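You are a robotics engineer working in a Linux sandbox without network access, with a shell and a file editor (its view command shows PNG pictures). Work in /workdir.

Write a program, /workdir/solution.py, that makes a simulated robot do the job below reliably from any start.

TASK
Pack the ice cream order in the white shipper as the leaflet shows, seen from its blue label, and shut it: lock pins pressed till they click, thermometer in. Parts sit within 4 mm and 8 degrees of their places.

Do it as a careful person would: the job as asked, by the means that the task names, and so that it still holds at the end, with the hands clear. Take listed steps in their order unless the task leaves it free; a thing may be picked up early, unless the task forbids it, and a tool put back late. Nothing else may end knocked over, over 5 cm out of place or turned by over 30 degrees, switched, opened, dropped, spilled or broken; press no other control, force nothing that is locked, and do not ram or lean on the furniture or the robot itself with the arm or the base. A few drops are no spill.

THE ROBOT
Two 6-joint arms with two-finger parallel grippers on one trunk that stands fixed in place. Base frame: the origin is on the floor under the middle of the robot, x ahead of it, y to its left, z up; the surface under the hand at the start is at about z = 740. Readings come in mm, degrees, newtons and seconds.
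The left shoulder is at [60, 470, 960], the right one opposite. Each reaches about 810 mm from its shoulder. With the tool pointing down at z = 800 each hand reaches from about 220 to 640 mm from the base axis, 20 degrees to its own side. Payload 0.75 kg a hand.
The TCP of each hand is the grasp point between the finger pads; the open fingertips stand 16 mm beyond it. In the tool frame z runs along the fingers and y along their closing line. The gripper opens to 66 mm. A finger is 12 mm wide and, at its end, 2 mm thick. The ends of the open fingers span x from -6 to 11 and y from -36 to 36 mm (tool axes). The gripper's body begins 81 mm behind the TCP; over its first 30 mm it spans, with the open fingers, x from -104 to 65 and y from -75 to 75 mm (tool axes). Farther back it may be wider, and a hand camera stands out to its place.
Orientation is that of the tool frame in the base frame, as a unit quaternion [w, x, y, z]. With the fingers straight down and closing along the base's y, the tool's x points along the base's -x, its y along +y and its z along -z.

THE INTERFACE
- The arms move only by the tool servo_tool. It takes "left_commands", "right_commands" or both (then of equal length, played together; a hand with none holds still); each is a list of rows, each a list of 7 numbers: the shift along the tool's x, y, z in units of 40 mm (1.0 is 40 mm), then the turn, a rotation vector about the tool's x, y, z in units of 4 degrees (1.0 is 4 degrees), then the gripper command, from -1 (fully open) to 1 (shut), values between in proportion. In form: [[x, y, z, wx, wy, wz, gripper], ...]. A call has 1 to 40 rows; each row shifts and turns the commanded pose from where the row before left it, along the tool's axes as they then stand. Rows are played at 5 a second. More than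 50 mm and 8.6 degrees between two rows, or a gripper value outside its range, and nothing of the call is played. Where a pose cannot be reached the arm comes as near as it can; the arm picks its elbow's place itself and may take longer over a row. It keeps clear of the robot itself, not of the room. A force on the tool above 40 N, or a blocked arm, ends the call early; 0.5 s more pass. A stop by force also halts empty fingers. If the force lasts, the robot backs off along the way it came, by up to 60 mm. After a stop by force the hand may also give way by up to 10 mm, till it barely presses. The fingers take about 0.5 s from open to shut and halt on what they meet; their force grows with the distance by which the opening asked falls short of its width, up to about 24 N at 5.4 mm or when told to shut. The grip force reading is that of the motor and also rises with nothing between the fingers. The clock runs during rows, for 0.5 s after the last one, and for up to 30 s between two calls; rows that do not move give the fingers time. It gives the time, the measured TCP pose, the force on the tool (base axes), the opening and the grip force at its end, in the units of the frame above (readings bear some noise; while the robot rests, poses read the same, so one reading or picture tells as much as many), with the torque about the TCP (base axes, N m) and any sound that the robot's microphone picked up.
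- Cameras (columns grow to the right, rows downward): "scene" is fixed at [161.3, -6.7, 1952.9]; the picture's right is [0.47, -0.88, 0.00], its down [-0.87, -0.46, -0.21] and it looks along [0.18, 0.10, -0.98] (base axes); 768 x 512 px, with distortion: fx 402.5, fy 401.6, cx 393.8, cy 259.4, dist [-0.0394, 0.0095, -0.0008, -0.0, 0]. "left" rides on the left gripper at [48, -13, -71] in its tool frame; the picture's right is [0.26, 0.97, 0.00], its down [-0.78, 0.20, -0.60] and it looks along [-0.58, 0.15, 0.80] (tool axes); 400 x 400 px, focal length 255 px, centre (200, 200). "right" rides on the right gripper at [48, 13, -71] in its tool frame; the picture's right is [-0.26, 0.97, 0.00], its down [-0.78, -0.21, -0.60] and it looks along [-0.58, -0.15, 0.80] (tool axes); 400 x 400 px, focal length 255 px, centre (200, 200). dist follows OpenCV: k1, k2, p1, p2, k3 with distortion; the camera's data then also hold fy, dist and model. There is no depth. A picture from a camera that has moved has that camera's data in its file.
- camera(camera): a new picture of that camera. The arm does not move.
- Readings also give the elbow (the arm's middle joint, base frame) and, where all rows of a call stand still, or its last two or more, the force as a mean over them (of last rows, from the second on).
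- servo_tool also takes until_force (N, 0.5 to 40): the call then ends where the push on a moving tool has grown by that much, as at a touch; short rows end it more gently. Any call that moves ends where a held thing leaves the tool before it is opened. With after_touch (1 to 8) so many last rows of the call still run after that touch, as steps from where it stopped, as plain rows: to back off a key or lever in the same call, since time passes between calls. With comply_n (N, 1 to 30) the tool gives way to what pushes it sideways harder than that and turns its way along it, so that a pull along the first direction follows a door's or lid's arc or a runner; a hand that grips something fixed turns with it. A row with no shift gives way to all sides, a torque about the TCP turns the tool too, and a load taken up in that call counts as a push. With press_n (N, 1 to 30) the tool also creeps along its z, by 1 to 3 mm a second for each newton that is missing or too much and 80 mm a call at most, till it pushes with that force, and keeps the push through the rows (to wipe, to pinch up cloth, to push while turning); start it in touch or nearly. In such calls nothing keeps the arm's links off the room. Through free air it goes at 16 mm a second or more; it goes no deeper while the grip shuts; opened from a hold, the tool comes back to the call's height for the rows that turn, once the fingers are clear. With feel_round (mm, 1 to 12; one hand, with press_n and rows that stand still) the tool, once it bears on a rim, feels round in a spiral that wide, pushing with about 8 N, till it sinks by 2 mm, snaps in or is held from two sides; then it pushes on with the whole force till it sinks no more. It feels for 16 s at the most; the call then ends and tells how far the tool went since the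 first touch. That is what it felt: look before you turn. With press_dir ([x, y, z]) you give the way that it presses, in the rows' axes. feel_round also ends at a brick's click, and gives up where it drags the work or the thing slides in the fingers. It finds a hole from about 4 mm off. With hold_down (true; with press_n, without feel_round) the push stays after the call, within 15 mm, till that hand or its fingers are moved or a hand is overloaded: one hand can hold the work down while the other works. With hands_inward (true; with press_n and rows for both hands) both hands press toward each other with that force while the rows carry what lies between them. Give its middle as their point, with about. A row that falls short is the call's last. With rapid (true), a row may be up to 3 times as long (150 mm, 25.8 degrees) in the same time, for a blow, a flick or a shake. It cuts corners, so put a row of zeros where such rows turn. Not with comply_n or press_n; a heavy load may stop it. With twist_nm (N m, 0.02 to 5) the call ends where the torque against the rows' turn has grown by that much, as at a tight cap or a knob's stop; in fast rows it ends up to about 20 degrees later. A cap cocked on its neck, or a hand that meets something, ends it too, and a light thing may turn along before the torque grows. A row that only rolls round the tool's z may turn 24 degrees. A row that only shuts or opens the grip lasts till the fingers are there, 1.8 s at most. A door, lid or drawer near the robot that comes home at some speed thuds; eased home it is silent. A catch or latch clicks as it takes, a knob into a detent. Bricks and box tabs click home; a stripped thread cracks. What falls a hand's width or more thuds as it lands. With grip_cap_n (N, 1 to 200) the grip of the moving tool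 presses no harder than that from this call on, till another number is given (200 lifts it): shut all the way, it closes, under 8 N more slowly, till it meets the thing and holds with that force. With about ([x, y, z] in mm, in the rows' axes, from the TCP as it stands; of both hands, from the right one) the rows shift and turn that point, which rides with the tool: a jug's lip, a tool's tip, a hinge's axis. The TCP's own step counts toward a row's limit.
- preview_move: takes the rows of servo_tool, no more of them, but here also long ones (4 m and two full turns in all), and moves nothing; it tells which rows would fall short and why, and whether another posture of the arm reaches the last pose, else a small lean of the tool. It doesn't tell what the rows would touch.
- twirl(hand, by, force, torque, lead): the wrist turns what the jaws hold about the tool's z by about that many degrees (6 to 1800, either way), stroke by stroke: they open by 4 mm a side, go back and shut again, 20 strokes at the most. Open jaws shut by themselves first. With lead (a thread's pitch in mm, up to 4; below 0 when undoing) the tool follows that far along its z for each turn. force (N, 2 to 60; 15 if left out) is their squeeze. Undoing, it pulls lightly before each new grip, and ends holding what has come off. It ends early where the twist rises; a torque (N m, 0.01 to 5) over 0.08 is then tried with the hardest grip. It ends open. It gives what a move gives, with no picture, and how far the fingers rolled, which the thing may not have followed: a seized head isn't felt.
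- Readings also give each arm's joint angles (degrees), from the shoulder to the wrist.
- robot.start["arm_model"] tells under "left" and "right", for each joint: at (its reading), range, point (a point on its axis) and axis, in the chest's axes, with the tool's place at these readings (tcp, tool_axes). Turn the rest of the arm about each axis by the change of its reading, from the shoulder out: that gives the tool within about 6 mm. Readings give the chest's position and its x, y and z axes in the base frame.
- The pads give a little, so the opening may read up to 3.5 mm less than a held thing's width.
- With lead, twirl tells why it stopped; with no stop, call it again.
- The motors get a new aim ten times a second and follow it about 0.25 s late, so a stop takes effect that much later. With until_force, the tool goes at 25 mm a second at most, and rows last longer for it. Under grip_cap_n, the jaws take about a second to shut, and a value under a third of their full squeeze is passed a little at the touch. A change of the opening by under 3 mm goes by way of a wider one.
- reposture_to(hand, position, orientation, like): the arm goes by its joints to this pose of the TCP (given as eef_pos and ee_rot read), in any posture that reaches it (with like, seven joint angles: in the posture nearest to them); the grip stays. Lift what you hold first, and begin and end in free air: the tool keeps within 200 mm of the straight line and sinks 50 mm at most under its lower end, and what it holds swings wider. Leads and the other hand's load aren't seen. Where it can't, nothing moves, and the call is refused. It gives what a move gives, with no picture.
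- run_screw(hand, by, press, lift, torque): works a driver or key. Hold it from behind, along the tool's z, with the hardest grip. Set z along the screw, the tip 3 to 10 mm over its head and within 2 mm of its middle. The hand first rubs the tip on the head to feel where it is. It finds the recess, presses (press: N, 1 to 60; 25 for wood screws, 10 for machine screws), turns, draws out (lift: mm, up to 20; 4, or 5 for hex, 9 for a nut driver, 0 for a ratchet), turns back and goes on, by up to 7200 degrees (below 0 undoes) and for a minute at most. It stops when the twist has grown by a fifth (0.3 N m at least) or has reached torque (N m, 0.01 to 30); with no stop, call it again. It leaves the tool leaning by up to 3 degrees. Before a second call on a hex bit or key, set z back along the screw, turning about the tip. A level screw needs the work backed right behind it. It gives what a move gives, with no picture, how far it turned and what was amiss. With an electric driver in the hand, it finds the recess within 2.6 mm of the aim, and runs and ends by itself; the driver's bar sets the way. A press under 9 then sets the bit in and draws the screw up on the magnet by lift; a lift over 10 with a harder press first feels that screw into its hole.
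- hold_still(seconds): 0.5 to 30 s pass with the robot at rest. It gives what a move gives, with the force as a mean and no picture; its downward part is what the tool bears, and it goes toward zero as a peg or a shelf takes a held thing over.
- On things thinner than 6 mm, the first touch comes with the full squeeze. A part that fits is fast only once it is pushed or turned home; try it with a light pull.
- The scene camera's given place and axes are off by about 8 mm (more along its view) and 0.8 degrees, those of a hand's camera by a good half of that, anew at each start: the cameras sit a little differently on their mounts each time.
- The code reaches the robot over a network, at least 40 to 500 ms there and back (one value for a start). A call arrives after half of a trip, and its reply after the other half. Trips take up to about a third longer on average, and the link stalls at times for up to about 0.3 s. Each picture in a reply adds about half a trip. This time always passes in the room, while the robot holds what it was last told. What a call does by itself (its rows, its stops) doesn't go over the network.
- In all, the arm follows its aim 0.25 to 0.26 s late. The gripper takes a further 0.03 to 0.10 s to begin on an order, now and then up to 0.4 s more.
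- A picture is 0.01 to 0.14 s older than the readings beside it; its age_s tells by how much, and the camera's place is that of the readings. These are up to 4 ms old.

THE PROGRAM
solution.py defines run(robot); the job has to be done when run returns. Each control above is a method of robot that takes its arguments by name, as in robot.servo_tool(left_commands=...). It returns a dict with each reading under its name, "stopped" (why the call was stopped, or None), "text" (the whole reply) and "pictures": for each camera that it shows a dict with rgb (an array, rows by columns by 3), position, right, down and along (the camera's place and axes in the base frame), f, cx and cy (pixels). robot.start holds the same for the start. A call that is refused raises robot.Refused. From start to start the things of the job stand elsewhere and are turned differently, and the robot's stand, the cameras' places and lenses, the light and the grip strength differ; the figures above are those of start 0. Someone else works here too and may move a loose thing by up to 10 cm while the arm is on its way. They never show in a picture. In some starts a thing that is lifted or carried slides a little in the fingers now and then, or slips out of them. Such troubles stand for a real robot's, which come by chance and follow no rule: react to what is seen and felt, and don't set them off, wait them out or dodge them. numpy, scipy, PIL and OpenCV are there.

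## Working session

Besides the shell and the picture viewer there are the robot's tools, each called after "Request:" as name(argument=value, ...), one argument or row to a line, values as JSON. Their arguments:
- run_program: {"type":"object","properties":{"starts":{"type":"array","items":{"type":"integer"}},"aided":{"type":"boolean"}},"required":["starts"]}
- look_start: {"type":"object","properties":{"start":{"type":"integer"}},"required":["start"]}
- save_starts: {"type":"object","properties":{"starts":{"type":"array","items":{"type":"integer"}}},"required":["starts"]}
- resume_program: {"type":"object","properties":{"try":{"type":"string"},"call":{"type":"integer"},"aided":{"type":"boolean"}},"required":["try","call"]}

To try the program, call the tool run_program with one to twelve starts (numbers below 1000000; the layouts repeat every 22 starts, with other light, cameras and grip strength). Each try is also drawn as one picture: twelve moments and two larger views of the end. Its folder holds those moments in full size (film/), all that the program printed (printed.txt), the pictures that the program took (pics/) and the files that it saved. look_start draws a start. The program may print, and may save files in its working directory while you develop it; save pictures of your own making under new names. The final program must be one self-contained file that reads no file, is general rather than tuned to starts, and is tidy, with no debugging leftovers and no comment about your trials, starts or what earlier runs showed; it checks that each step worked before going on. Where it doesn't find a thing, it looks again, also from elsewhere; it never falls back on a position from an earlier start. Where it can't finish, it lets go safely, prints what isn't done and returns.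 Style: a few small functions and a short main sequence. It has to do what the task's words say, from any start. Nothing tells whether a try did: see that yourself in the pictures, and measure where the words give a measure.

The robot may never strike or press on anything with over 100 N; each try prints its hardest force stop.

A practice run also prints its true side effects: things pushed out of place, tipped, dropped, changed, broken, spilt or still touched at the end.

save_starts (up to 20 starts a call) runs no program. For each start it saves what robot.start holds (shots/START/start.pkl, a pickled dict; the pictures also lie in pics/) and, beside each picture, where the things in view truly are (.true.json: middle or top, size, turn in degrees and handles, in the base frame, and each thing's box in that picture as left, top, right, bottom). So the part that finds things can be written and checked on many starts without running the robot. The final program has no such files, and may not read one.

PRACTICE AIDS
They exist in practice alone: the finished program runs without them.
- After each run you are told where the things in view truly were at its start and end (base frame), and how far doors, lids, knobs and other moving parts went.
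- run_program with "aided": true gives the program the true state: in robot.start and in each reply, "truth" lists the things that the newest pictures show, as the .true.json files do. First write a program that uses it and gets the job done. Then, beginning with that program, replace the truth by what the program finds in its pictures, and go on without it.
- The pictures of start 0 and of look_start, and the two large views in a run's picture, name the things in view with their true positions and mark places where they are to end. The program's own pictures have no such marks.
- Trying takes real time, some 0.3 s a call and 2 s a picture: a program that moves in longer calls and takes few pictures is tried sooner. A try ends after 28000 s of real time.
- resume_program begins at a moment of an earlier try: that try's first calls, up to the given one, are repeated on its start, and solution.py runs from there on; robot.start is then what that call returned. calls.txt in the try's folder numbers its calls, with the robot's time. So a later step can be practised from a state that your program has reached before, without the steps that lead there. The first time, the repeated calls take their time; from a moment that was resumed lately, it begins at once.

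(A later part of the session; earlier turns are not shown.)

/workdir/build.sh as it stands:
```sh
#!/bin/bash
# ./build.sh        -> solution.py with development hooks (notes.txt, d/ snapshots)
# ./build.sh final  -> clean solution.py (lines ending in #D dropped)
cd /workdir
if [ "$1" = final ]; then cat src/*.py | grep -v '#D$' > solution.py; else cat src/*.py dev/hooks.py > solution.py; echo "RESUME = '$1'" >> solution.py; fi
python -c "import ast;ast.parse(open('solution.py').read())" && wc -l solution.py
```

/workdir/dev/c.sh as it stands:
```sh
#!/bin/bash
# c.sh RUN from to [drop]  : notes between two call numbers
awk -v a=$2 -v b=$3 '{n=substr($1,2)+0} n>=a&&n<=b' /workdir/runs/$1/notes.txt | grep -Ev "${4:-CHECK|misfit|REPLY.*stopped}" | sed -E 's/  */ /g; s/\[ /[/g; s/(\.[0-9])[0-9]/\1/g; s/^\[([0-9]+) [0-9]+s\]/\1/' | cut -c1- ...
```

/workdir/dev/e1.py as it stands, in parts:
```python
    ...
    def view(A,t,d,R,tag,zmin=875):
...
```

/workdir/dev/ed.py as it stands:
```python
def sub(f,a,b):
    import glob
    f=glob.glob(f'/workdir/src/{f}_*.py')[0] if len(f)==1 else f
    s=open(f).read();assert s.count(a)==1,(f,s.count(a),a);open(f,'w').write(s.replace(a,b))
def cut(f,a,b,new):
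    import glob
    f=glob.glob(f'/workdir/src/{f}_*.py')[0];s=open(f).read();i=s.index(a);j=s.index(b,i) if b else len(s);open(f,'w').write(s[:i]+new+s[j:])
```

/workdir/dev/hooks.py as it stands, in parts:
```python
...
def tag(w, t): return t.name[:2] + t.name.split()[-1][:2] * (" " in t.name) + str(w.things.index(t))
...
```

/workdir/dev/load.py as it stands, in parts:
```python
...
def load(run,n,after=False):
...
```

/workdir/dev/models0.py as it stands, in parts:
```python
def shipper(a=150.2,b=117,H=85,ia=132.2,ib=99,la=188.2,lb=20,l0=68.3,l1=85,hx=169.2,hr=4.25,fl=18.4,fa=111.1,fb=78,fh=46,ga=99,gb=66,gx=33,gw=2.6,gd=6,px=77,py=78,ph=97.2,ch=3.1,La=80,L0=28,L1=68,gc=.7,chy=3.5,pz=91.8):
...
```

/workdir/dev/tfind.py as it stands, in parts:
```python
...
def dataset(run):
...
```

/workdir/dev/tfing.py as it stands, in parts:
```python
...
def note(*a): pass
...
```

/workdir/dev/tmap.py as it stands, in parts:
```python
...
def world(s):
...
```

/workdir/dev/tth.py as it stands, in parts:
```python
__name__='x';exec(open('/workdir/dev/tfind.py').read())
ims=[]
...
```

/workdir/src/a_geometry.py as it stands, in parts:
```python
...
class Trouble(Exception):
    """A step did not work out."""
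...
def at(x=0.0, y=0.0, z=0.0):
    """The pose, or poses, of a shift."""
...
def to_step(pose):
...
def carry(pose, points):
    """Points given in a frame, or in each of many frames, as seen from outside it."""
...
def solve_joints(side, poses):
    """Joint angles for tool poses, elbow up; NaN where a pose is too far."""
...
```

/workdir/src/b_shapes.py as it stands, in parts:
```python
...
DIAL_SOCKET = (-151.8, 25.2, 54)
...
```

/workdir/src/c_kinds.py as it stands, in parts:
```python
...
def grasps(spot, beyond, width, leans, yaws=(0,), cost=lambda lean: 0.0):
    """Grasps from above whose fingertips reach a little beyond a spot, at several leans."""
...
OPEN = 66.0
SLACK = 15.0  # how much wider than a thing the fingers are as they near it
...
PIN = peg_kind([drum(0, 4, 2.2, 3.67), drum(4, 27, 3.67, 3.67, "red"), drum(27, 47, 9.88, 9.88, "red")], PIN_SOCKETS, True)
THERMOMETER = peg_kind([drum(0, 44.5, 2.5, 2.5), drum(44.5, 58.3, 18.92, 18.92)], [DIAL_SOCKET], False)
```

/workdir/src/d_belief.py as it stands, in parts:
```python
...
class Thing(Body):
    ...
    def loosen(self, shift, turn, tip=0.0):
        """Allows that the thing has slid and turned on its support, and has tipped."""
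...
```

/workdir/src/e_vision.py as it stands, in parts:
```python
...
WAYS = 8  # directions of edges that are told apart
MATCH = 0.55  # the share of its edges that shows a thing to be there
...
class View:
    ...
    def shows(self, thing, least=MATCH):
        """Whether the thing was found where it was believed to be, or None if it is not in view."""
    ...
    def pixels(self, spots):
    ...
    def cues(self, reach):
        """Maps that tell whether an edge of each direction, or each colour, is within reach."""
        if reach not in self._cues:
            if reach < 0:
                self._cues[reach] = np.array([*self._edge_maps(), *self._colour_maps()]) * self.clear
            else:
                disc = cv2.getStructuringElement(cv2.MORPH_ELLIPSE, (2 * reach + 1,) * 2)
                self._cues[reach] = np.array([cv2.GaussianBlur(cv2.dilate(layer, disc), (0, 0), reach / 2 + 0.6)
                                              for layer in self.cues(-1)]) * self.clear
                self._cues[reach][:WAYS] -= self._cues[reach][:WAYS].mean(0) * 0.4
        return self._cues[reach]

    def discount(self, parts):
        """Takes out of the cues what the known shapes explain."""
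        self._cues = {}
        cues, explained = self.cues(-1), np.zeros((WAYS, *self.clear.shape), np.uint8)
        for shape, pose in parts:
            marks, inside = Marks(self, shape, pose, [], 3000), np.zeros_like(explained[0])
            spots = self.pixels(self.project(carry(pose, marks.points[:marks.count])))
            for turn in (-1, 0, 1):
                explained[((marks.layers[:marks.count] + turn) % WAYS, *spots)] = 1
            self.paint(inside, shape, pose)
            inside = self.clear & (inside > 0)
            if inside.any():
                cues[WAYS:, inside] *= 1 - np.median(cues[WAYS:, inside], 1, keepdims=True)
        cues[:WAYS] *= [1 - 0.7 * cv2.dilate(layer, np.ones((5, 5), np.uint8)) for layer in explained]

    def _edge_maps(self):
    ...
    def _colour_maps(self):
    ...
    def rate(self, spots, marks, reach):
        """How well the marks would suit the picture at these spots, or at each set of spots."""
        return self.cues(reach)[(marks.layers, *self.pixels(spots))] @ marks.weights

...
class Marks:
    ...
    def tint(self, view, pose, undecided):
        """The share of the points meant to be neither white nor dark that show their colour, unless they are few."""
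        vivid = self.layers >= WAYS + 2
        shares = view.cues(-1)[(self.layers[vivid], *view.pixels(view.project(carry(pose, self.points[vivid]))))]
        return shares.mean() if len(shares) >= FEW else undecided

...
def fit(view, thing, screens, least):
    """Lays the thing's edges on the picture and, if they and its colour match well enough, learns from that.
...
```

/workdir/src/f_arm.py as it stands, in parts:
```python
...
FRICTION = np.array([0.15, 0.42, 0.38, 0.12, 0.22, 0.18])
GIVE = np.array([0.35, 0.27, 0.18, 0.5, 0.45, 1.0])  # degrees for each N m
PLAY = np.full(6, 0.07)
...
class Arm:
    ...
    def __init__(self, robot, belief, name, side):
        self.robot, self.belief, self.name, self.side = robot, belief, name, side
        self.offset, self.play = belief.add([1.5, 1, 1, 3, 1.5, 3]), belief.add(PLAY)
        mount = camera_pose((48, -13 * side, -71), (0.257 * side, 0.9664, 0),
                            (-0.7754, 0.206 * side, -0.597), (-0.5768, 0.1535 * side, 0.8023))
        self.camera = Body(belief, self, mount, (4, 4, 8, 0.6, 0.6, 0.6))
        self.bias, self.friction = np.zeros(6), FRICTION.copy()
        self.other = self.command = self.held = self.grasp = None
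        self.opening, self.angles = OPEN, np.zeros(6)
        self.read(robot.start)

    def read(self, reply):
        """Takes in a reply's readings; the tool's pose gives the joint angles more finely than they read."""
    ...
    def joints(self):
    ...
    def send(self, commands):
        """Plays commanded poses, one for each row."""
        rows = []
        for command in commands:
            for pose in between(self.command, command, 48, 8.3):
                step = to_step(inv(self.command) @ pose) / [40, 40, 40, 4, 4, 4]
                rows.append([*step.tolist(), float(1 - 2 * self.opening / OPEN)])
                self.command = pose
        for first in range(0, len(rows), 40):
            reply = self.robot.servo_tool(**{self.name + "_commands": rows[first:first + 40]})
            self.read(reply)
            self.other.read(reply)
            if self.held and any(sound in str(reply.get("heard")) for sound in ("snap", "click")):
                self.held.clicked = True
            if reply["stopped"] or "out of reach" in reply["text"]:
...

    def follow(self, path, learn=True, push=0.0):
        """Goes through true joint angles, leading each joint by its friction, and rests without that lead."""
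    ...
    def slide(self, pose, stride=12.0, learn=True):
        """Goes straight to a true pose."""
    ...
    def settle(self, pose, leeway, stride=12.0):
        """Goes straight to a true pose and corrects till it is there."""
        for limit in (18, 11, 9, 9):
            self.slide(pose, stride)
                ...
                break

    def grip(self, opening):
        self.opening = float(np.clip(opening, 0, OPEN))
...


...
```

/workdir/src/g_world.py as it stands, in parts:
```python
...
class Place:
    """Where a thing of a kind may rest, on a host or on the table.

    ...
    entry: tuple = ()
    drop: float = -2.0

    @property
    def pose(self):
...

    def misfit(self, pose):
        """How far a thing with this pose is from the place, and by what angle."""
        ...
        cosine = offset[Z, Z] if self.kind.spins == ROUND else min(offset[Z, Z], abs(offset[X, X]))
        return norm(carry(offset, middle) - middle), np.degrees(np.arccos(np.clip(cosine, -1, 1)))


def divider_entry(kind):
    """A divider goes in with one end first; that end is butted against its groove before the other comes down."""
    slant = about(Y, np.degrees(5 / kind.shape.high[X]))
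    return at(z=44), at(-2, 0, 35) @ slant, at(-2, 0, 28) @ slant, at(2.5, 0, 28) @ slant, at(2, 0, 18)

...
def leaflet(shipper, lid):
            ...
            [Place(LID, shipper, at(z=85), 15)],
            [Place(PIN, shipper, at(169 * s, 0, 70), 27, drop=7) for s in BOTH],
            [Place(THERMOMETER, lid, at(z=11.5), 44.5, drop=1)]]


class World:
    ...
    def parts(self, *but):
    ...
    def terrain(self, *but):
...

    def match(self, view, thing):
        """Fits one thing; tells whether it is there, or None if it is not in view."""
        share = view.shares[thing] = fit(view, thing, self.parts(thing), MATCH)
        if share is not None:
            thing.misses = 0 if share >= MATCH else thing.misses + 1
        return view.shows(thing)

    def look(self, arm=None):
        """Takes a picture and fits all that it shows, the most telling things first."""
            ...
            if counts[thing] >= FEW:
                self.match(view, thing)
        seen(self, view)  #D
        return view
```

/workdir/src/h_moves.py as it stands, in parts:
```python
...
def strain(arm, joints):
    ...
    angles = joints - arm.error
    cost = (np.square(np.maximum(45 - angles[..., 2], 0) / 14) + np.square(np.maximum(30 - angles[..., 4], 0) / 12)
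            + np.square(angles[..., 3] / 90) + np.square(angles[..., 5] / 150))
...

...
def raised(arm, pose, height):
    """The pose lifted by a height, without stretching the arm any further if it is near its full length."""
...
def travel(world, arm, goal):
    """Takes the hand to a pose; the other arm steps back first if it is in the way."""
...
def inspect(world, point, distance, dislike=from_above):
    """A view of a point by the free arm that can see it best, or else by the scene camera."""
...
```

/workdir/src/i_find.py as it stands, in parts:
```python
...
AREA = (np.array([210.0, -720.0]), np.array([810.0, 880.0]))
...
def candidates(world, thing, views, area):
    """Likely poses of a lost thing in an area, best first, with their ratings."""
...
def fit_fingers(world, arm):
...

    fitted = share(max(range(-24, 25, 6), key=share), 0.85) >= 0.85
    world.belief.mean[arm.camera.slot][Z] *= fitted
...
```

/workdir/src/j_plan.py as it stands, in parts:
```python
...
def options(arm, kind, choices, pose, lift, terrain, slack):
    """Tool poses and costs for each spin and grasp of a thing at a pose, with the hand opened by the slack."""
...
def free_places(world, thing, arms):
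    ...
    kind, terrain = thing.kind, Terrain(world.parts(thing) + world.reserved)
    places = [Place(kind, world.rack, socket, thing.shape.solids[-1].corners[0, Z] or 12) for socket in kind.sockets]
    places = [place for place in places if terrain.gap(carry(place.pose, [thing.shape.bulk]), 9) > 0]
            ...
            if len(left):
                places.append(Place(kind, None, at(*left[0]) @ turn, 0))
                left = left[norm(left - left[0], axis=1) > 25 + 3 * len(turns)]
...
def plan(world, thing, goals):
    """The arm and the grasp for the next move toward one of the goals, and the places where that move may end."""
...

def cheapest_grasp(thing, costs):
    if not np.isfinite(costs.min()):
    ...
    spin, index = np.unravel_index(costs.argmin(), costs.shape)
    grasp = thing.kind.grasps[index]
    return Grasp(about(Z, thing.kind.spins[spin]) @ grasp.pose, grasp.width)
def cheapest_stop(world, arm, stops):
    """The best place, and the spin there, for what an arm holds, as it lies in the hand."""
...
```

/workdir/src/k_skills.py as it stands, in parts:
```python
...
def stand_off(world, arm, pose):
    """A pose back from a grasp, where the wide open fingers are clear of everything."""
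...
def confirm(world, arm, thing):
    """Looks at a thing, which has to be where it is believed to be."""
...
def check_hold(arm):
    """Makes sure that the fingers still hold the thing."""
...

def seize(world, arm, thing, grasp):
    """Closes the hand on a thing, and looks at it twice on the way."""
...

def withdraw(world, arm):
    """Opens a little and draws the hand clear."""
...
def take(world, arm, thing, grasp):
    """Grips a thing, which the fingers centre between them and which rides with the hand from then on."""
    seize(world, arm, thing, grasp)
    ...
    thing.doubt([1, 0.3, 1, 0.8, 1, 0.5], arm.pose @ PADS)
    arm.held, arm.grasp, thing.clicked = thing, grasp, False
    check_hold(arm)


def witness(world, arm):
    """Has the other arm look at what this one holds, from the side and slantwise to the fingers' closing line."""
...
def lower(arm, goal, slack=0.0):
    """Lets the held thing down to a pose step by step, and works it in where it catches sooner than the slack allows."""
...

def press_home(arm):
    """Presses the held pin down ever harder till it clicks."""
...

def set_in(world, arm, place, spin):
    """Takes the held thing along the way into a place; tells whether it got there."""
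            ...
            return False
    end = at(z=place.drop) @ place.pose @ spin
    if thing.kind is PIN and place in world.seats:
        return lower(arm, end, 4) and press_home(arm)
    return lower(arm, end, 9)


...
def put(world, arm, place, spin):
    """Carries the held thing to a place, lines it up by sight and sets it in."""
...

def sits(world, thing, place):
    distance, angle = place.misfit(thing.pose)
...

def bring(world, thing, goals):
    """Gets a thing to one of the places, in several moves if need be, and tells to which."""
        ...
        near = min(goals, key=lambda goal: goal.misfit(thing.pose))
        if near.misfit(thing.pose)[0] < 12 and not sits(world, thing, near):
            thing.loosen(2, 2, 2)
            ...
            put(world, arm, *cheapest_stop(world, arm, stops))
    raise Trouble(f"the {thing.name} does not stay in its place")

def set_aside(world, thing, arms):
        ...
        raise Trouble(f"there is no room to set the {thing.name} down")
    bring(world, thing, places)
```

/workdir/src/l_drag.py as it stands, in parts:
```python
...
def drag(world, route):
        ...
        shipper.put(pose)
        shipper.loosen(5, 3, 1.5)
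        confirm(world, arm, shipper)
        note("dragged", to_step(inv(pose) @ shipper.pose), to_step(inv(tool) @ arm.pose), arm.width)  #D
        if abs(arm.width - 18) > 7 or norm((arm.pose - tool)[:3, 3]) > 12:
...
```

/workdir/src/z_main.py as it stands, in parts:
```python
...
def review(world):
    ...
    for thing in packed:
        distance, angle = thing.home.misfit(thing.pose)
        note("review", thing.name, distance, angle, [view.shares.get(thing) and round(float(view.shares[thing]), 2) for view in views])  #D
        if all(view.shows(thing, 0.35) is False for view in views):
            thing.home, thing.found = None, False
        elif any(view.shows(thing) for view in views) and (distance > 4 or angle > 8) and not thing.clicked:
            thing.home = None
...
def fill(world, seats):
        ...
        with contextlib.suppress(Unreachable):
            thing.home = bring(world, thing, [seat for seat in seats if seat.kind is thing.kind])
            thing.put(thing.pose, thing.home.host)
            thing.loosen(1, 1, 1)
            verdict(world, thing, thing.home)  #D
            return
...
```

```bash
cd /workdir && cat > tmp/e.py <<'EOF'
exec(open('/workdir/dev/ed.py').read())
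sub('i','key=share), 0.85) >= 0.85','key=share), 0.92) >= 0.92')
sub('f','GIVE = np.array([0.35, 0.27, 0.18, 0.5, 0.45, 1.0])','GIVE = np.array([0.35, 0.27, 0.18, 0.7, 0.6, 1.0])')
sub('f','(4, 4, 8, 0.6, 0.6, 0.6)','(3.2, 3.2, 7, 0.5, 0.5, 0.5)')
sub('f','self.other = self.command = self.held = self.grasp = None','self.other = self.command = self.work = self.held = self.grasp = None')
sub('f','''            if self.held and any(sound in str(reply.get("heard")) for sound in ("snap", "click")):
                self.held.clicked = True''','''            if self.work and any(sound in str(reply.get("heard")) for sound in ("snap", "click")):
                self.work.clicked = True''')
cut('f','        for limit in (18, 11, 9, 9):','    def grip(','''        lead, last = np.zeros(3), np.inf
        for limit in (22, 12, 9, 9, 9):
            self.slide(at(*lead) @ pose, stride)
            miss = (self.pose - pose)[:3, 3]
            if norm(miss) > limit:
                raise Trouble(f"something is in the {self.name} hand's way")
            if norm(miss * [1, 1, 0.5]) < leeway:
                break
            lead, last = np.clip(lead - miss / 2 * (norm(miss) > 0.8 * last), -3, 3), norm(miss)

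''')
sub('h','np.maximum(45 - angles[..., 2], 0) / 14','np.maximum(52 - angles[..., 2], 0) / 13')
# cues as small integers
cut('e','        if reach not in self._cues:','    def discount(','''        if reach not in self._cues:
            if reach < 0:
                cues = np.array([(100 * layer).astype(np.uint8) for layer in (*self._edge_maps(), *self._colour_maps())])
            else:
                disc = cv2.getStructuringElement(cv2.MORPH_ELLIPSE, (2 * reach + 1,) * 2)
                cues = np.array([cv2.GaussianBlur(cv2.dilate(layer, disc), (0, 0), reach / 2 + 0.6)
                                 for layer in self.cues(-1)], np.int8)
                cues[:WAYS] -= (cues[:WAYS].mean(0) * 0.4 + 0.5).astype(np.int8)
            self._cues[reach] = cues * self.clear
        return self._cues[reach]

''')
sub('e','"""Maps that tell whether an edge of each direction, or each colour, is within reach."""','"""Maps that tell, in per cent, whether an edge of each direction, or each colour, is within reach."""')
sub('e','''                cues[WAYS:, inside] *= 1 - np.median(cues[WAYS:, inside], 1, keepdims=True)
        cues[:WAYS] *= [1 - 0.7 * cv2.dilate(layer, np.ones((5, 5), np.uint8)) for layer in explained]''','''                tints = cues[WAYS:, inside]
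                cues[WAYS:, inside] = tints * (1 - np.median(tints, 1, keepdims=True) / 100)
        for layer, edges in zip(cues, explained):
            layer[cv2.dilate(edges, np.ones((5, 5), np.uint8)) > 0] //= 3''')
sub('e','(marks.layers, *self.pixels(spots))] @ marks.weights','(marks.layers, *self.pixels(spots))] @ marks.weights / 100')
sub('e','return shares.mean() if len','return shares.mean() / 100 if len')
# pins
sub('g','27, drop=7) for s','27, drop=1, leeway=11) for s')
sub('g','''    drop: float = -2.0
''','''    drop: float = -2.0
    leeway: float = 3.3
''')
sub('g','''        return norm(carry(offset, middle) - middle), np.degrees(np.arccos(np.clip(cosine, -1, 1)))
''','''        return norm(carry(offset, middle) - middle), np.degrees(np.arccos(np.clip(cosine, -1, 1)))

    def holds(self, thing, lenience=1.0):
        distance, angle = self.misfit(thing.pose)
        note("misfit", thing.name, distance, angle)  #D
        return max(distance, angle / 1.8) < self.leeway * lenience
''')
sub('j','thing.shape.solids[-1].corners[0, Z] or 12) for socket in kind.sockets]','depth, leeway=10) for socket in kind.sockets]')
sub('j','''    places = [Place(kind, world.rack, socket''','''    depth = thing.shape.solids[-1].corners[0, Z] or 12
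    places = [Place(kind, world.rack, socket''')
sub('j','at(*left[0]) @ turn, 0))','at(*left[0]) @ turn, 0, leeway=10))')
sub('c','''[DIAL_SOCKET], False)
''','''[DIAL_SOCKET], False)
PRESSES = grasps((4, 0, 48.5), 0, 0, (10, 20, 30))
''')
cut('k','def seize(','def withdraw(','''def approach(world, arm, thing, grasp):
    """Brings the open hand close above a grasp, and looks at the thing twice on the way."""
    arm.opening, arm.work = OPEN, thing
    travel(world, arm, stand_off(world, arm, thing.pose @ grasp.pose))
    thing.loosen(2, 1)
    confirm(world, arm, thing)
    arm.opening = min(grasp.width + SLACK, OPEN)
    arm.slide(raised(arm, thing.pose @ grasp.pose, 28))
    thing.loosen(1, 0.5)
    confirm(world, arm, thing)


def seize(world, arm, thing, grasp):
    approach(world, arm, thing, grasp)
    arm.settle(raised(arm, thing.pose @ grasp.pose, 0), 1.2, 8)
    note("at grasp", to_step(inv(thing.pose @ grasp.pose) @ arm.pose), arm.joints.round())  #D
    arm.grip(grasp.width + 8)
    arm.grip(0)
    note("gripped", arm.width)  #D


''')
cut('k','def press_home(','def set_in(','')
sub('k','''    end = at(z=place.drop) @ place.pose @ spin
    if thing.kind is PIN and place in world.seats:
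        return lower(arm, end, 4) and press_home(arm)
    return lower(arm, end, 9)
''','''    return lower(arm, at(z=place.drop) @ place.pose @ spin, 9)
''')
cut('k','def sits(','def bring(','')
cut('k','        if near.misfit(thing.pose)[0] < 12 and not sits','    raise Trouble(f"the {thing.name} does not stay','''        if near.misfit(thing.pose)[0] < 12 and not near.holds(thing):
            thing.loosen(2, 2, 2)
            inspect(world, thing.middle, 150 + thing.shape.radius, aslant)
        if near.holds(thing):
            return near
        arm, grasp, stops = plan(world, thing, goals)
        take(world, arm, thing, grasp)
        put(world, arm, *cheapest_stop(world, arm, stops))
''')
sub('k','''    arm.held, arm.grasp, thing.clicked = thing, grasp, False
    check_hold(arm)
''','''    arm.held, arm.grasp, thing.clicked = thing, grasp, False
    check_hold(arm)
    arm.slide(raised(arm, arm.pose, 18), 5)
    check_hold(arm)
''')
sub('k','"""Grips a thing, which the fingers','"""Lifts a thing, which the fingers')
sub('k','''    bring(world, thing, places)
''','''    bring(world, thing, places)


def press_home(world, pin, seat):
    """Presses a pin that stands in its hole with the shut fingers, ever harder, till it clicks."""
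    costs = {arm: options(arm, PIN, PRESSES, pin.pose, 28, world.terrain(pin), SLACK)[1] for arm in world.arms}
    arm = min(costs, key=lambda arm: costs[arm].min())
    touch = cheapest_grasp(pin, costs[arm], PRESSES)
    for most in (16, 20, 24):
        if not pin.clicked:
            approach(world, arm, pin, touch)
            arm.grip(1)
            arm.settle(raised(arm, pin.pose @ touch.pose, 5), 1.2, 8)
            note("at press", arm.name, to_step(inv(pin.pose @ touch.pose) @ arm.pose), arm.joints.round())  #D
            end = at(z=(seat.pose - pin.pose)[Z, 3] - 1) @ pin.pose @ touch.pose
            arm.slide(raised(arm, end, 0), 2, learn=False)
            for push in range(4, most + 1, 2):
                if not pin.clicked and norm((arm.pose - end)[:2, 3]) < 8 and (arm.pose - end)[Z, 3] > -3:
                    arm.follow([solve_joints(arm.side, raised(arm, end, 0))], False, push)
                    note("pressed", push, (arm.pose - end)[:3, 3], to_step(inv(end) @ arm.pose)[3:])  #D
            arm.slide(raised(arm, end, 18), 6, learn=False)
            withdraw(world, arm)
            pin.loosen(1, 1, 6)
            confirm(world, arm, pin)
''')
sub('j','def cheapest_grasp(thing, costs):','def cheapest_grasp(thing, costs, choices=None):')
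sub('j','grasp = thing.kind.grasps[index]','grasp = (choices or thing.kind.grasps)[index]')
sub('z','''            thing.home = bring(world, thing, [seat for seat in seats if seat.kind is thing.kind])
            thing.put(thing.pose, thing.home.host)
            thing.loosen(1, 1, 1)
''','''            seat = bring(world, thing, [seat for seat in seats if seat.kind is thing.kind])
            thing.put(thing.pose, seat.host)
            thing.loosen(1, 1, 1)
            if thing.kind is PIN:
                press_home(world, thing, seat)
                if not thing.clicked:
                    take(world, *plan(world, thing, [seat])[:1], thing, plan(world, thing, [seat])[1])
                    raise Trouble("the lock pin does not click")
            thing.home = seat
''')
sub('z','''        distance, angle = thing.home.misfit(thing.pose)
        note("review", thing.name, distance, angle,''','''        note("review", thing.name, *thing.home.misfit(thing.pose),''')
sub('z','(distance > 4 or angle > 8) and not thing.clicked:','not thing.home.holds(thing, 1.3):')
sub('l','''        shipper.loosen(5, 3, 1.5)
        confirm(world, arm, shipper)
''','''        shipper.loosen(8, 3, 1.5)
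        world.look()
        confirm(world, arm, shipper)
''')
EOF
python tmp/e.py && ./build.sh && python dev/lint.py; python dev/v.py 024_start17 "809 810" 2 1.4
```

```text
2084 solution.py
unused ['keep_views', 'report', 'run', 'traceback']
long lines 11
```

View /workdir/tmp/a.png

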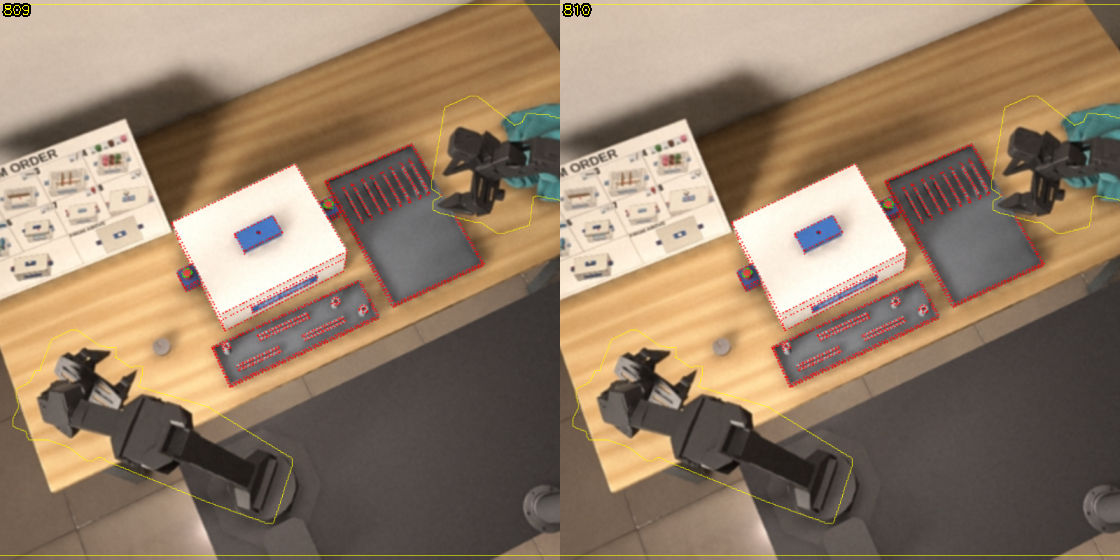

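```bash
cd /workdir && cat > tmp/e.py <<'EOF'
exec(open('/workdir/dev/ed.py').read())
sub('z','''                if not thing.clicked:
                    take(world, *plan(world, thing, [seat])[:1], thing, plan(world, thing, [seat])[1])
                    raise Trouble("the lock pin does not click")
''','')
sub('k','''            pin.loosen(1, 1, 6)
            confirm(world, arm, pin)
''','''            pin.loosen(1, 1, 6)
            confirm(world, arm, pin)
    if not pin.clicked:
        set_aside(world, pin, [arm])
        raise Trouble("the lock pin does not click")
''')
cut('g','    def match(self','    def look(','')
sub('g','''                self.match(view, thing)
''','''                view.shares[thing] = fit(view, thing, self.parts(thing), MATCH)
        if self.lid.home and view.shows(self.lid):
            view.shares[self.shipper] = view.shares[self.lid]
        for thing in view.shares:
            thing.misses = 0 if view.shows(thing) else thing.misses + (view.shows(thing) is False)
''')
EOF
python tmp/e.py && ./build.sh && python dev/lint.py; grep -n "\.match(" src/* dev/*.py | grep -v "re.match" | head; cat dev/tfind.py | head -40; grep -E "candidates|STOCK" runs/024_start{4,6,11,17,19}/notes.txt | sed -E 's/  */ /g; s/array//g; s/runs.024_start//; s/.notes.txt//' | cut -c1-170 | head -70
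```

```text
2081 solution.py
unused ['keep_views', 'report', 'run', 'traceback']
long lines 11
exec(open('/workdir/dev/load.py').read())
def dataset(run):
    N=numbers(run);w=loadcp(run,N[-1] if run[:3]!='009' else 34);S=snapshot(w);V=[];T={}
    for n in N:
        for q in pickle.load(open(f'runs/{run}/d/{n}.pkl','rb'))['truth']: T[tuple(q['centre'])]=q
    for n,pose in pickle.load(open(f'runs/{run}/d/views.pkl','rb')):
        w1,arm=load(run,n or N[0],True);v=w1.picture(arm);v.pose=pose;V.append(v)
    return w,V,list(T.values())
if __name__=='__main__':
  for run in sys.argv[1:] or ['009_start1']+[f'012_start{s}' for s in (2,4,12,14,16,19,20,21)]:
    w,V,T=dataset(run);t0=time.time();print(run)
    for t in w.cups+w.pins+[w.thermometer]:
        f=candidates(w,t,V,AREA);c=[q for q in T if all(k in q["name"] for k in t.name.split())]
        print('  ',tag(w,t),' '.join('%.2f:%d'%(r,min([norm(q['centre']-carry(p,t.shape.middle)) for q in c]+[999])) for r,p in f[:3]),end=' |')
        if f: t.put(f[0][1]);t.found=True
    print(round(time.time()-t0))
4:[34 108s] candidates divider rack (0.5, ([381., 220., 767.]), 1.0)
4:[36 142s] candidates strawberry cup (0.65, ([ 629., -315., 766.]), 1.0) (0.62, ([ 392., -113., 774.]), 1.0)
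4:[38 177s] candidates strawberry cup (0.64, ([ 392., -115., 774.]), 1.0) (0.24, ([ 357., -297., 766.]), 1.0) (0.21, ([ 493., -320., 766.]), 1.0)
4:[40 189s] candidates chocolate cup (0.49, ([ 493., -321., 766.]), 1.0) (0.47, ([ 357., -296., 766.]), 1.0) (0.23, ([391., -37., 774.]), 1.0)
4:[42 196s] candidates chocolate cup (0.47, ([ 358., -296., 766.]), 1.0) (0.24, ([ 473., -168., 774.]), 1.0) (0.23, ([390., -38., 774.]), 1.0)
4:[44 204s] candidates chocolate cup (0.27, ([ 358., -298., 766.]), 1.0) (0.18, ([ 351., -336., 765.]), 0.1) (0.15, ([ 354., -291., 765.]), 0.1)
4:[46 210s] candidates chocolate cup (0.18, ([ 474., -171., 774.]), 1.0) (0.16, ([325., -28., 765.]), 0.1) (0.13, ([333., 12., 765.]), 0.1)
4:[48 216s] candidates chocolate cup (0.17, ([394., -41., 774.]), 1.0) (0.15, ([331., 21., 765.]), 0.1) (0.13, ([299., 0., 765.]), 0.1)
4:[48 216s] candidates pistachio cup (0.61, ([ 473., -169., 774.]), 1.0) (0.54, ([391., -39., 774.]), 1.0) (0.23, ([ 357., -297., 766.]), 1.0)
4:[50 225s] candidates pistachio cup (0.54, ([390., -39., 774.]), 1.0) (0.23, ([ 357., -297., 766.]), 1.0) (0.15, ([411., -93., 826.]), 1.0)
4:[52 232s] candidates lock pin (0.42, ([315., 7., 764.]), 1.0) (0.37, ([300., 234., 764.]), 1.0) (0.12, ([ 513., -423., 764.]), 1.0)
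4:[54 240s] candidates lock pin (0.37, ([300., 234., 764.]), 1.0) (0.13, ([771., 485., 764.]), 1.0) (0.12, ([798., 689., 764.]), 1.0)
4:[56 246s] candidates thermometer (0.44, ([549., 331., 769.]), -1.0) (0.26, ([ 360., -292., 769.]), -1.0) (0.23, ([ 414., -500., 759.]), 0.0)
4:[65 278s] STOCK chocolate cup False 3
4:[72 304s] candidates chocolate cup (0.31, ([ 354., -244., 781.]), 0.1) (0.28, ([ 348., -272., 765.]), 0.1) (0.26, ([ 353., -265., 766.]), 1.0)
4:[74 312s] candidates chocolate cup (0.44, ([ 358., -301., 765.]), 0.1) (0.4, ([ 357., -297., 766.]), 1.0) (0.18, ([ 360., -258., 766.]), 1.0)
4:[78 325s] candidates chocolate cup (0.23, ([ 358., -297., 766.]), 1.0) (0.14, ([ 343., -330., 765.]), 0.1) (0.13, ([ 366., -287., 765.]), 0.1)
4:[147 473s] STOCK divider rack True 6
4:[225 633s] STOCK short divider True 4
4:[267 727s] STOCK pistachio cup True 2
4:[269 735s] STOCK lock pin True 2
4:[406 1045s] STOCK chocolate cup False 2
4:[412 1062s] candidates chocolate cup (0.45, ([ 418., -310., 766.]), 1.0) (0.37, ([ 415., -312., 765.]), 0.1) (0.11, ([566., 287., 784.]), 1.0)
6:[34 88s] candidates strawberry cup (0.51, ([470., -90., 774.]), 1.0) (0.5, ([ 489., -196., 766.]), 1.0) (0.26, ([391., -90., 774.]), 1.0)
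6:[36 95s] candidates strawberry cup (0.5, ([ 489., -196., 766.]), 1.0) (0.27, ([392., -90., 774.]), 1.0) (0.25, ([389., 59., 774.]), 1.0)
6:[38 98s] candidates chocolate cup (0.61, ([391., -91., 774.]), 1.0) (0.44, ([472., 62., 774.]), 1.0) (0.15, ([470., 103., 766.]), 1.0)
6:[40 105s] candidates chocolate cup (0.44, ([469., 61., 774.]), 1.0) (0.19, ([470., 94., 766.]), 1.0) (0.12, ([ 513., -304., 766.]), 1.0)
6:[42 113s] candidates pistachio cup (0.64, ([470., -15., 774.]), 1.0) (0.62, ([390., 59., 774.]), 1.0) (0.21, ([394., 99., 766.]), 1.0)
6:[44 127s] candidates pistachio cup (0.64, ([389., 59., 774.]), 1.0) (0.21, ([394., 99., 766.]), 1.0) (0.12, ([ 512., -304., 766.]), 1.0)
6:[46 141s] candidates lock pin (0.39, ([322., 245., 764.]), 1.0) (0.38, ([ 346., -173., 764.]), 1.0) (0.12, ([ 437., -329., 764.]), 1.0)
6:[48 162s] candidates lock pin (0.39, ([ 347., -173., 764.]), 1.0) (0.14, ([810., 813., 764.]), 1.0) (0.12, ([780., 518., 764.]), 1.0)
6:[50 176s] candidates thermometer (0.51, ([463., 478., 769.]), -1.0) (0.33, ([ 517., -300., 769.]), -1.0) (0.26, ([ 435., -346., 769.]), -1.0)
6:[871 1825s] STOCK shipper True 2
6:[876 1833s] candidates shipper (0.37, ([555., 373., 788.]), 1.0)
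6:[877 1833s] STOCK thermometer True 2
6:[934 1962s] STOCK shipper True 2
6:[1024 2152s] STOCK shipper True 2
11:[34 96s] candidates strawberry cup (0.64, ([ 390., -117., 774.]), 1.0) (0.48, ([ 613., -299., 766.]), 1.0)
11:[36 101s] candidates strawberry cup (0.48, ([ 612., -300., 766.]), 1.0) (0.25, ([ 350., -308., 766.]), 1.0) (0.25, ([469., -41., 774.]), 1.0)
11:[38 108s] candidates chocolate cup (0.55, ([ 351., -308., 766.]), 1.0) (0.53, ([469., -41., 774.]), 1.0) (0.15, ([341., 54., 774.]), 1.0)
11:[40 116s] candidates chocolate cup (0.55, ([470., -40., 774.]), 1.0) (0.16, ([341., 56., 774.]), 1.0) (0.09, ([807., 614., 766.]), 1.0)
11:[42 129s] candidates pistachio cup (0.63, ([389., -42., 774.]), 1.0) (0.58, ([ 522., -322., 766.]), 1.0) (0.09, ([808., 614., 766.]), 1.0)
11:[44 148s] candidates pistachio cup (0.57, ([ 522., -322., 766.]), 1.0) (0.11, ([797., 621., 766.]), 1.0) (0.1, ([280., 919., 766.]), 1.0)
11:[46 169s] candidates lock pin (0.39, ([391., 29., 764.]), 1.0) (0.11, ([ 397., -501., 764.]), 1.0) (0.09, ([399., 119., 772.]), 1.0)
11:[48 187s] candidates lock pin (0.4, ([323., 54., 764.]), 1.0) (0.12, ([ 399., -501., 764.]), 1.0) (0.09, ([409., 35., 764.]), 1.0)
11:[50 200s] candidates thermometer (0.31, ([259., 938., 759.]), 0.0) (0.26, ([ 512., -403., 769.]), -1.0) (0.23, ([420., 389., 759.]), 0.0)
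11:[53 239s] candidates thermometer (0.24, ([ 357., 1142., 759.]), 0.0) (0.21, ([ 373., 1135., 759.]), 0.0) (0.21, ([ 338., 1141., 759.]), 0.0)
11:[55 272s] candidates thermometer (0.2, ([ 612., -329., 769.]), -1.0) (0.17, ([ 362., -309., 759.]), 0.0) (0.16, ([ 618., -312., 759.]), 0.0)
11:[62 297s] STOCK strawberry cup True 2
11:[244 675s] STOCK strawberry cup True 2
11:[319 832s] STOCK strawberry cup True 4
17:[34 104s] candidates strawberry cup (0.52, ([340., -69., 774.]), 1.0) (0.5, ([ 416., -144., 774.]), 1.0) (0.25, ([418., 5., 774.]), 1.0)
17:[36 120s] candidates strawberry cup (0.49, ([ 417., -145., 774.]), 1.0) (0.25, ([418., 5., 774.]), 1.0) (0.17, ([ 351., -101., 774.]), 1.0)
17:[38 137s] candidates chocolate cup (0.47, ([ 317., -268., 766.]), 1.0) (0.43, ([419., 5., 774.]), 1.0) (0.25, ([ 333., -290., 766.]), 1.0)
17:[40 156s] candidates chocolate cup (0.43, ([419., 5., 774.]), 1.0) (0.25, ([ 545., -284., 766.]), 1.0) (0.12, ([276., 181., 766.]), 1.0)
17:[42 172s] candidates pistachio cup (0.63, ([ 545., -284., 766.]), 1.0) (0.52, ([341., 5., 774.]), 1.0) (0.13, ([801., 792., 766.]), 1.0)
17:[44 189s] candidates pistachio cup (0.53, ([342., 4., 774.]), 1.0) (0.14, ([802., 791., 766.]), 1.0) (0.13, ([ 377., -395., 766.]), 1.0)
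17:[46 202s] candidates lock pin (0.43, ([371., 112., 772.]), 1.0) (0.34, ([264., 170., 764.]), 1.0) (0.13, ([ 469., -366., 764.]), 1.0)
17:[48 218s] candidates lock pin (0.34, ([264., 169., 764.]), 1.0) (0.21, ([259., 178., 764.]), -1.0) (0.19, ([253., 199., 750.]), 0.0)
17:[50 253s] candidates thermometer (0.46, ([303., 501., 769.]), -1.0) (0.25, ([740., 740., 759.]), 0.0) (0.24, ([734., 750., 759.]), 0.0)
17:[286 737s] STOCK strawberry cup False 2
17:[292 755s] candidates strawberry cup (0.5, ([387., -74., 774.]), 1.0) (0.27, ([389., -72., 773.]), 0.1) (0.1, ([ 455., -354., 766.]), 1.0)
17:[809 1787s] STOCK shipper True 2
17:[814 1800s] candidates shipper (0.62, ([533., 260., 788.]), 1.0)
17:[815 1800s] STOCK thermometer False 0
17:[821 1836s] candidates thermometer (0.49, ([434., 546., 769.]), -1.0) (0.17, ([448., 558., 759.]), 0.0) (0.17, ([223., 636., 759.]), 0.0)
19:[34 90s] candidates strawberry cup (0.65, ([ 390., -135., 774.]), 1.0) (0.64, ([ 478., -192., 774.]), 1.0) (0.24, ([ 475., -332., 766.]), 1.0)
19:[36 95s] candidates strawberry cup (0.66, ([ 479., -192., 774.]), 1.0) (0.24, ([ 475., -332., 766.]), 1.0) (0.22, ([ 356., -278., 766.]), 1.0)
19:[38 103s] candidates chocolate cup (0.48, ([ 357., -278., 766.]), 1.0) (0.47, ([482., -42., 774.]), 1.0) (0.24, ([ 475., -333., 766.]), 1.0)
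19:[40 111s] candidates chocolate cup (0.44, ([481., -40., 774.]), 1.0) (0.24, ([ 475., -332., 766.]), 1.0) (0.16, ([463., 115., 851.]), 1.0)
```

```bash
cd /workdir && dev/c.sh 024_start4 42 90 "CHECK|misfit|candid" 30; python dev/v.py 024_start4 "44 74 76 78 80 024_start11:62@12,40 244@12,40 319@12,40" 4 0.9
```

```text
42 look R brtr3:86 dira2:56 sh0:56 chcu13:66 li1:43! icbr7:87 icbr8:96 icbr9:95 icbr10:73 stcu11:85 stcu12:46! lodi4:43! shdi6:72 shdi5:63
44 look R brtr3:84 dira2:58 sh0:56 chcu14:46! li1:59 chcu13:79 stcu12:40! icbr7:86 icbr8:57 lodi4:0! shdi6:0!
46 look R brtr3:50! dira2:64 sh0:78 chcu14:0! li1:82 icbr10:61 icbr9:73 icbr8:93 icbr7:94 stcu12:52! lodi4:41! shdi6:45! shdi5:38!
48 look R dira2:85 brtr3:57 li1:88 chcu14:0! lodi4:2! shdi6:80 shdi5:61 sh0:54! stcu12:100
50 look R brtr3:41! dira2:73 sh0:82 picu15:87 li1:58 icbr10:89 icbr9:89 icbr8:92 icbr7:84 stcu12:65 lodi4:45! shdi6:56 shdi5:6!
52 look R dira2:81 brtr3:88 picu16:86 shdi6:55 stcu12:95
54 look R dira2:90 shdi6:80 lopi17:82 brtr3:41! picu16:100
56 look L dira2:90 brtr3:67 sh0:83 lodi4:93 shdi6:99 shdi5:99 icbr7:84 icbr8:95 icbr9:87 icbr10:86 picu16:91 lopi18:96 picu15:84 chcu13:91 stcu12:100
58 look L sh0:75 th19:96 li1:48!
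60 look L dira2:96 brtr3:74 sh0:91 lodi4:91 th19:93 shdi6:99 icbr7:71 picu16:98 icbr8:90 stcu12:94 icbr9:93 icbr10:97 picu15:97 lopi17:95
62 look R sh0:62 icbr7:89
62 label 0.0
64 look L sh0:87 icbr9:100 icbr10:79 icbr7:57 icbr8:100 th19:100
64 label -0.8
65 look S sh0:86 dira2:80 brtr3:69 li1:67 lodi4:59 icbr7:86 icbr8:77 shdi6:4! shdi5:4! icbr9:71 stcu12:77 chcu13:80 picu15:88 picu16:90 th19:91 icbr10:69 lopi17:94
65 STOCK chocolate cup False 3
68 look L brtr3:63 chcu14:0! picu16:93 stcu12:92 icbr8:90 lopi17:94 chcu13:98 picu15:92 icbr9:85 icbr7:58
70 look L brtr3:74 dira2:97 icbr8:90 icbr9:88 sh0:66 icbr10:82 picu16:91 icbr7:92 stcu12:92 shdi6:100 picu15:96 chcu13:94 lodi4:100 lopi17:98 stcu11:66
72 look R sh0:84 brtr3:72 dira2:58 picu15:69 stcu12:58 icbr7:90 picu16:64 li1:93 icbr10:60 lodi4:53! icbr8:70 shdi6:56 lopi17:61 th19:94 icbr9:75
74 look R brtr3:93 sh0:74 chcu14:33! icbr8:92 icbr7:95 dira2:42! icbr9:96 stcu12:67 picu15:93 picu16:72 li1:94 chcu13:67 icbr10:89 lodi4:60 th19:63
76 look R brtr3:85 sh0:73 chcu14:59 icbr10:89 icbr9:94 icbr8:95 icbr7:93 picu15:85 stcu12:60 li1:90 picu16:59 chcu13:80 th19:84
78 look R brtr3:88 sh0:74 dira2:68 li1:60 chcu14:18! icbr7:96 icbr8:96 stcu12:68 picu15:94 picu16:75 icbr9:93 lodi4:8! shdi6:0! chcu13:81 lopi17:38! th19:85 lopi18:49!
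80 look R brtr3:89 sh0:75 chcu14:58 icbr9:93 icbr10:88 icbr8:94 icbr7:96 stcu12:70 picu15:89 chcu13:85 li1:92 picu16:78 th19:72
80 berth [700.3 173.3 172.5] [186.2] [568.1 276.3 96.3] [149.8 178.8 176.9]
80 plan thermometer left 3.0 start 1.5 77
82 look L sh0:81 th19:92 li1:4!
84 look L sh0:86 th19:92
85 at grasp [-0.7 0.7 -0.1 0.0 -0.1 -0.2] [16. 42. 77. 0. 60. -12.]
87 gripped 4.5
88 stop [346.3 439.8 798.3 0. 180. 0. ] 0.0 0
```

View /workdir/tmp/a.png

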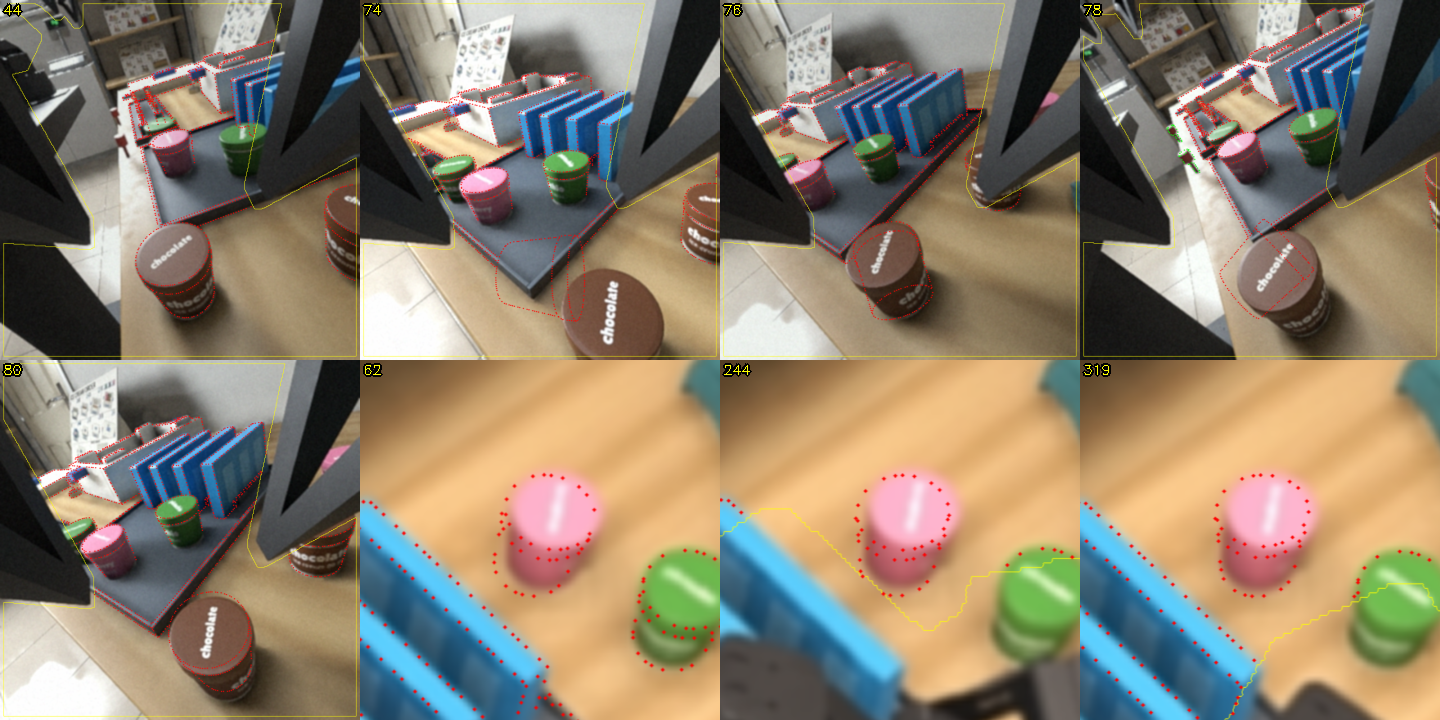

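```bash
cd /workdir && cat > tmp/t.py <<'EOF'
__name__='x'
exec(open('/workdir/dev/tfind.py').read())
import resource
for run in ('012_start16','012_start20'):
    w,V,T=dataset(run);t0=time.time();print(run,len(V))
    for t in w.cups+w.pins+[w.thermometer]:
        f=candidates(w,t,V[:7],AREA);c=[q for q in T if all(k in q["name"] for k in t.name.split())]
        print('  ',tag(w,t),' '.join('%.2f:%d'%(r,min([norm(q['centre']-carry(p,t.shape.middle)) for q in c]+[999])) for r,p in f[:3]),end=' |')
        if f: t.put(f[0][1]);t.found=True
    print(round(time.time()-t0), resource.getrusage(0).ru_maxrss//1000,'MB')
for n in (773,795,797):
    w,arm=load('024_start17',n);w.look(arm)
EOF
timeout 300 python tmp/t.py 2>&1 | tail -12 | cut -c1-700
```

```text
   stcu11 0.54:5 0.54:4 0.27:241 |[0 0s] candidates strawberry cup (0.54, array([ 401., -337.,  766.]), 1.0) (0.27, array([393., -95., 774.]), 1.0) (0.25, array([472., -40., 774.]), 1.0)
   stcu12 0.54:4 0.27:240 0.25:265 |[0 0s] candidates chocolate cup (0.48, array([473., -39., 774.]), 1.0) (0.48, array([ 321., -226.,  766.]), 1.0) (0.18, array([ 611., -316.,  766.]), 1.0)
   chcu13 0.48:4 0.48:4 0.18:307 |[0 0s] candidates chocolate cup (0.47, array([ 321., -226.,  766.]), 1.0) (0.22, array([ 608., -317.,  766.]), 1.0) (0.12, array([815., 674., 766.]), 1.0)
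   chcu14 0.47:4 0.22:305 0.12:793 |[0 0s] candidates pistachio cup (0.64, array([393., -95., 774.]), 1.0) (0.6, array([ 606., -316.,  766.]), 1.0)
   picu15 0.64:4 0.60:5 |[0 0s] candidates pistachio cup (0.6, array([ 606., -316.,  766.]), 1.0) (0.12, array([815., 672., 766.]), 1.0) (0.09, array([ 415., -445.,  766.]), 1.0)
   picu16 0.60:4 0.12:876 0.09:226 |[0 0s] candidates lock pin (0.43, array([ 314., -106.,  764.]), 1.0) (0.38, array([329., 232., 764.]), 1.0) (0.14, array([287., 719., 764.]), 1.0)
   lopi17 0.43:999 0.38:999 0.14:999 |[0 0s] candidates lock pin (0.38, array([329., 233., 764.]), 1.0) (0.13, array([286., 719., 764.]), 1.0) (0.1, array([566., 281., 848.]), 1.0)
   lopi18 0.38:999 0.13:999 0.10:999 |[0 0s] candidates thermometer (0.34, array([315., 298., 759.]), 0.0) (0.28, array([269., 715., 759.]), 0.0) (0.21, array([ 641., -473.,  769.]), -1.0)
   th19 0.34:2 0.28:418 0.21:839 |12 274 MB
dira2:94 th19:95 sh0:64
th19:95 dira2:95
th19:98 dira2:93
```

```bash
cd /workdir; (while true; do free -m | awk 'NR==2{print $3}'; sleep 30; done > tmp/mem.txt 2>&1 &)
```

```text
(no output)
```

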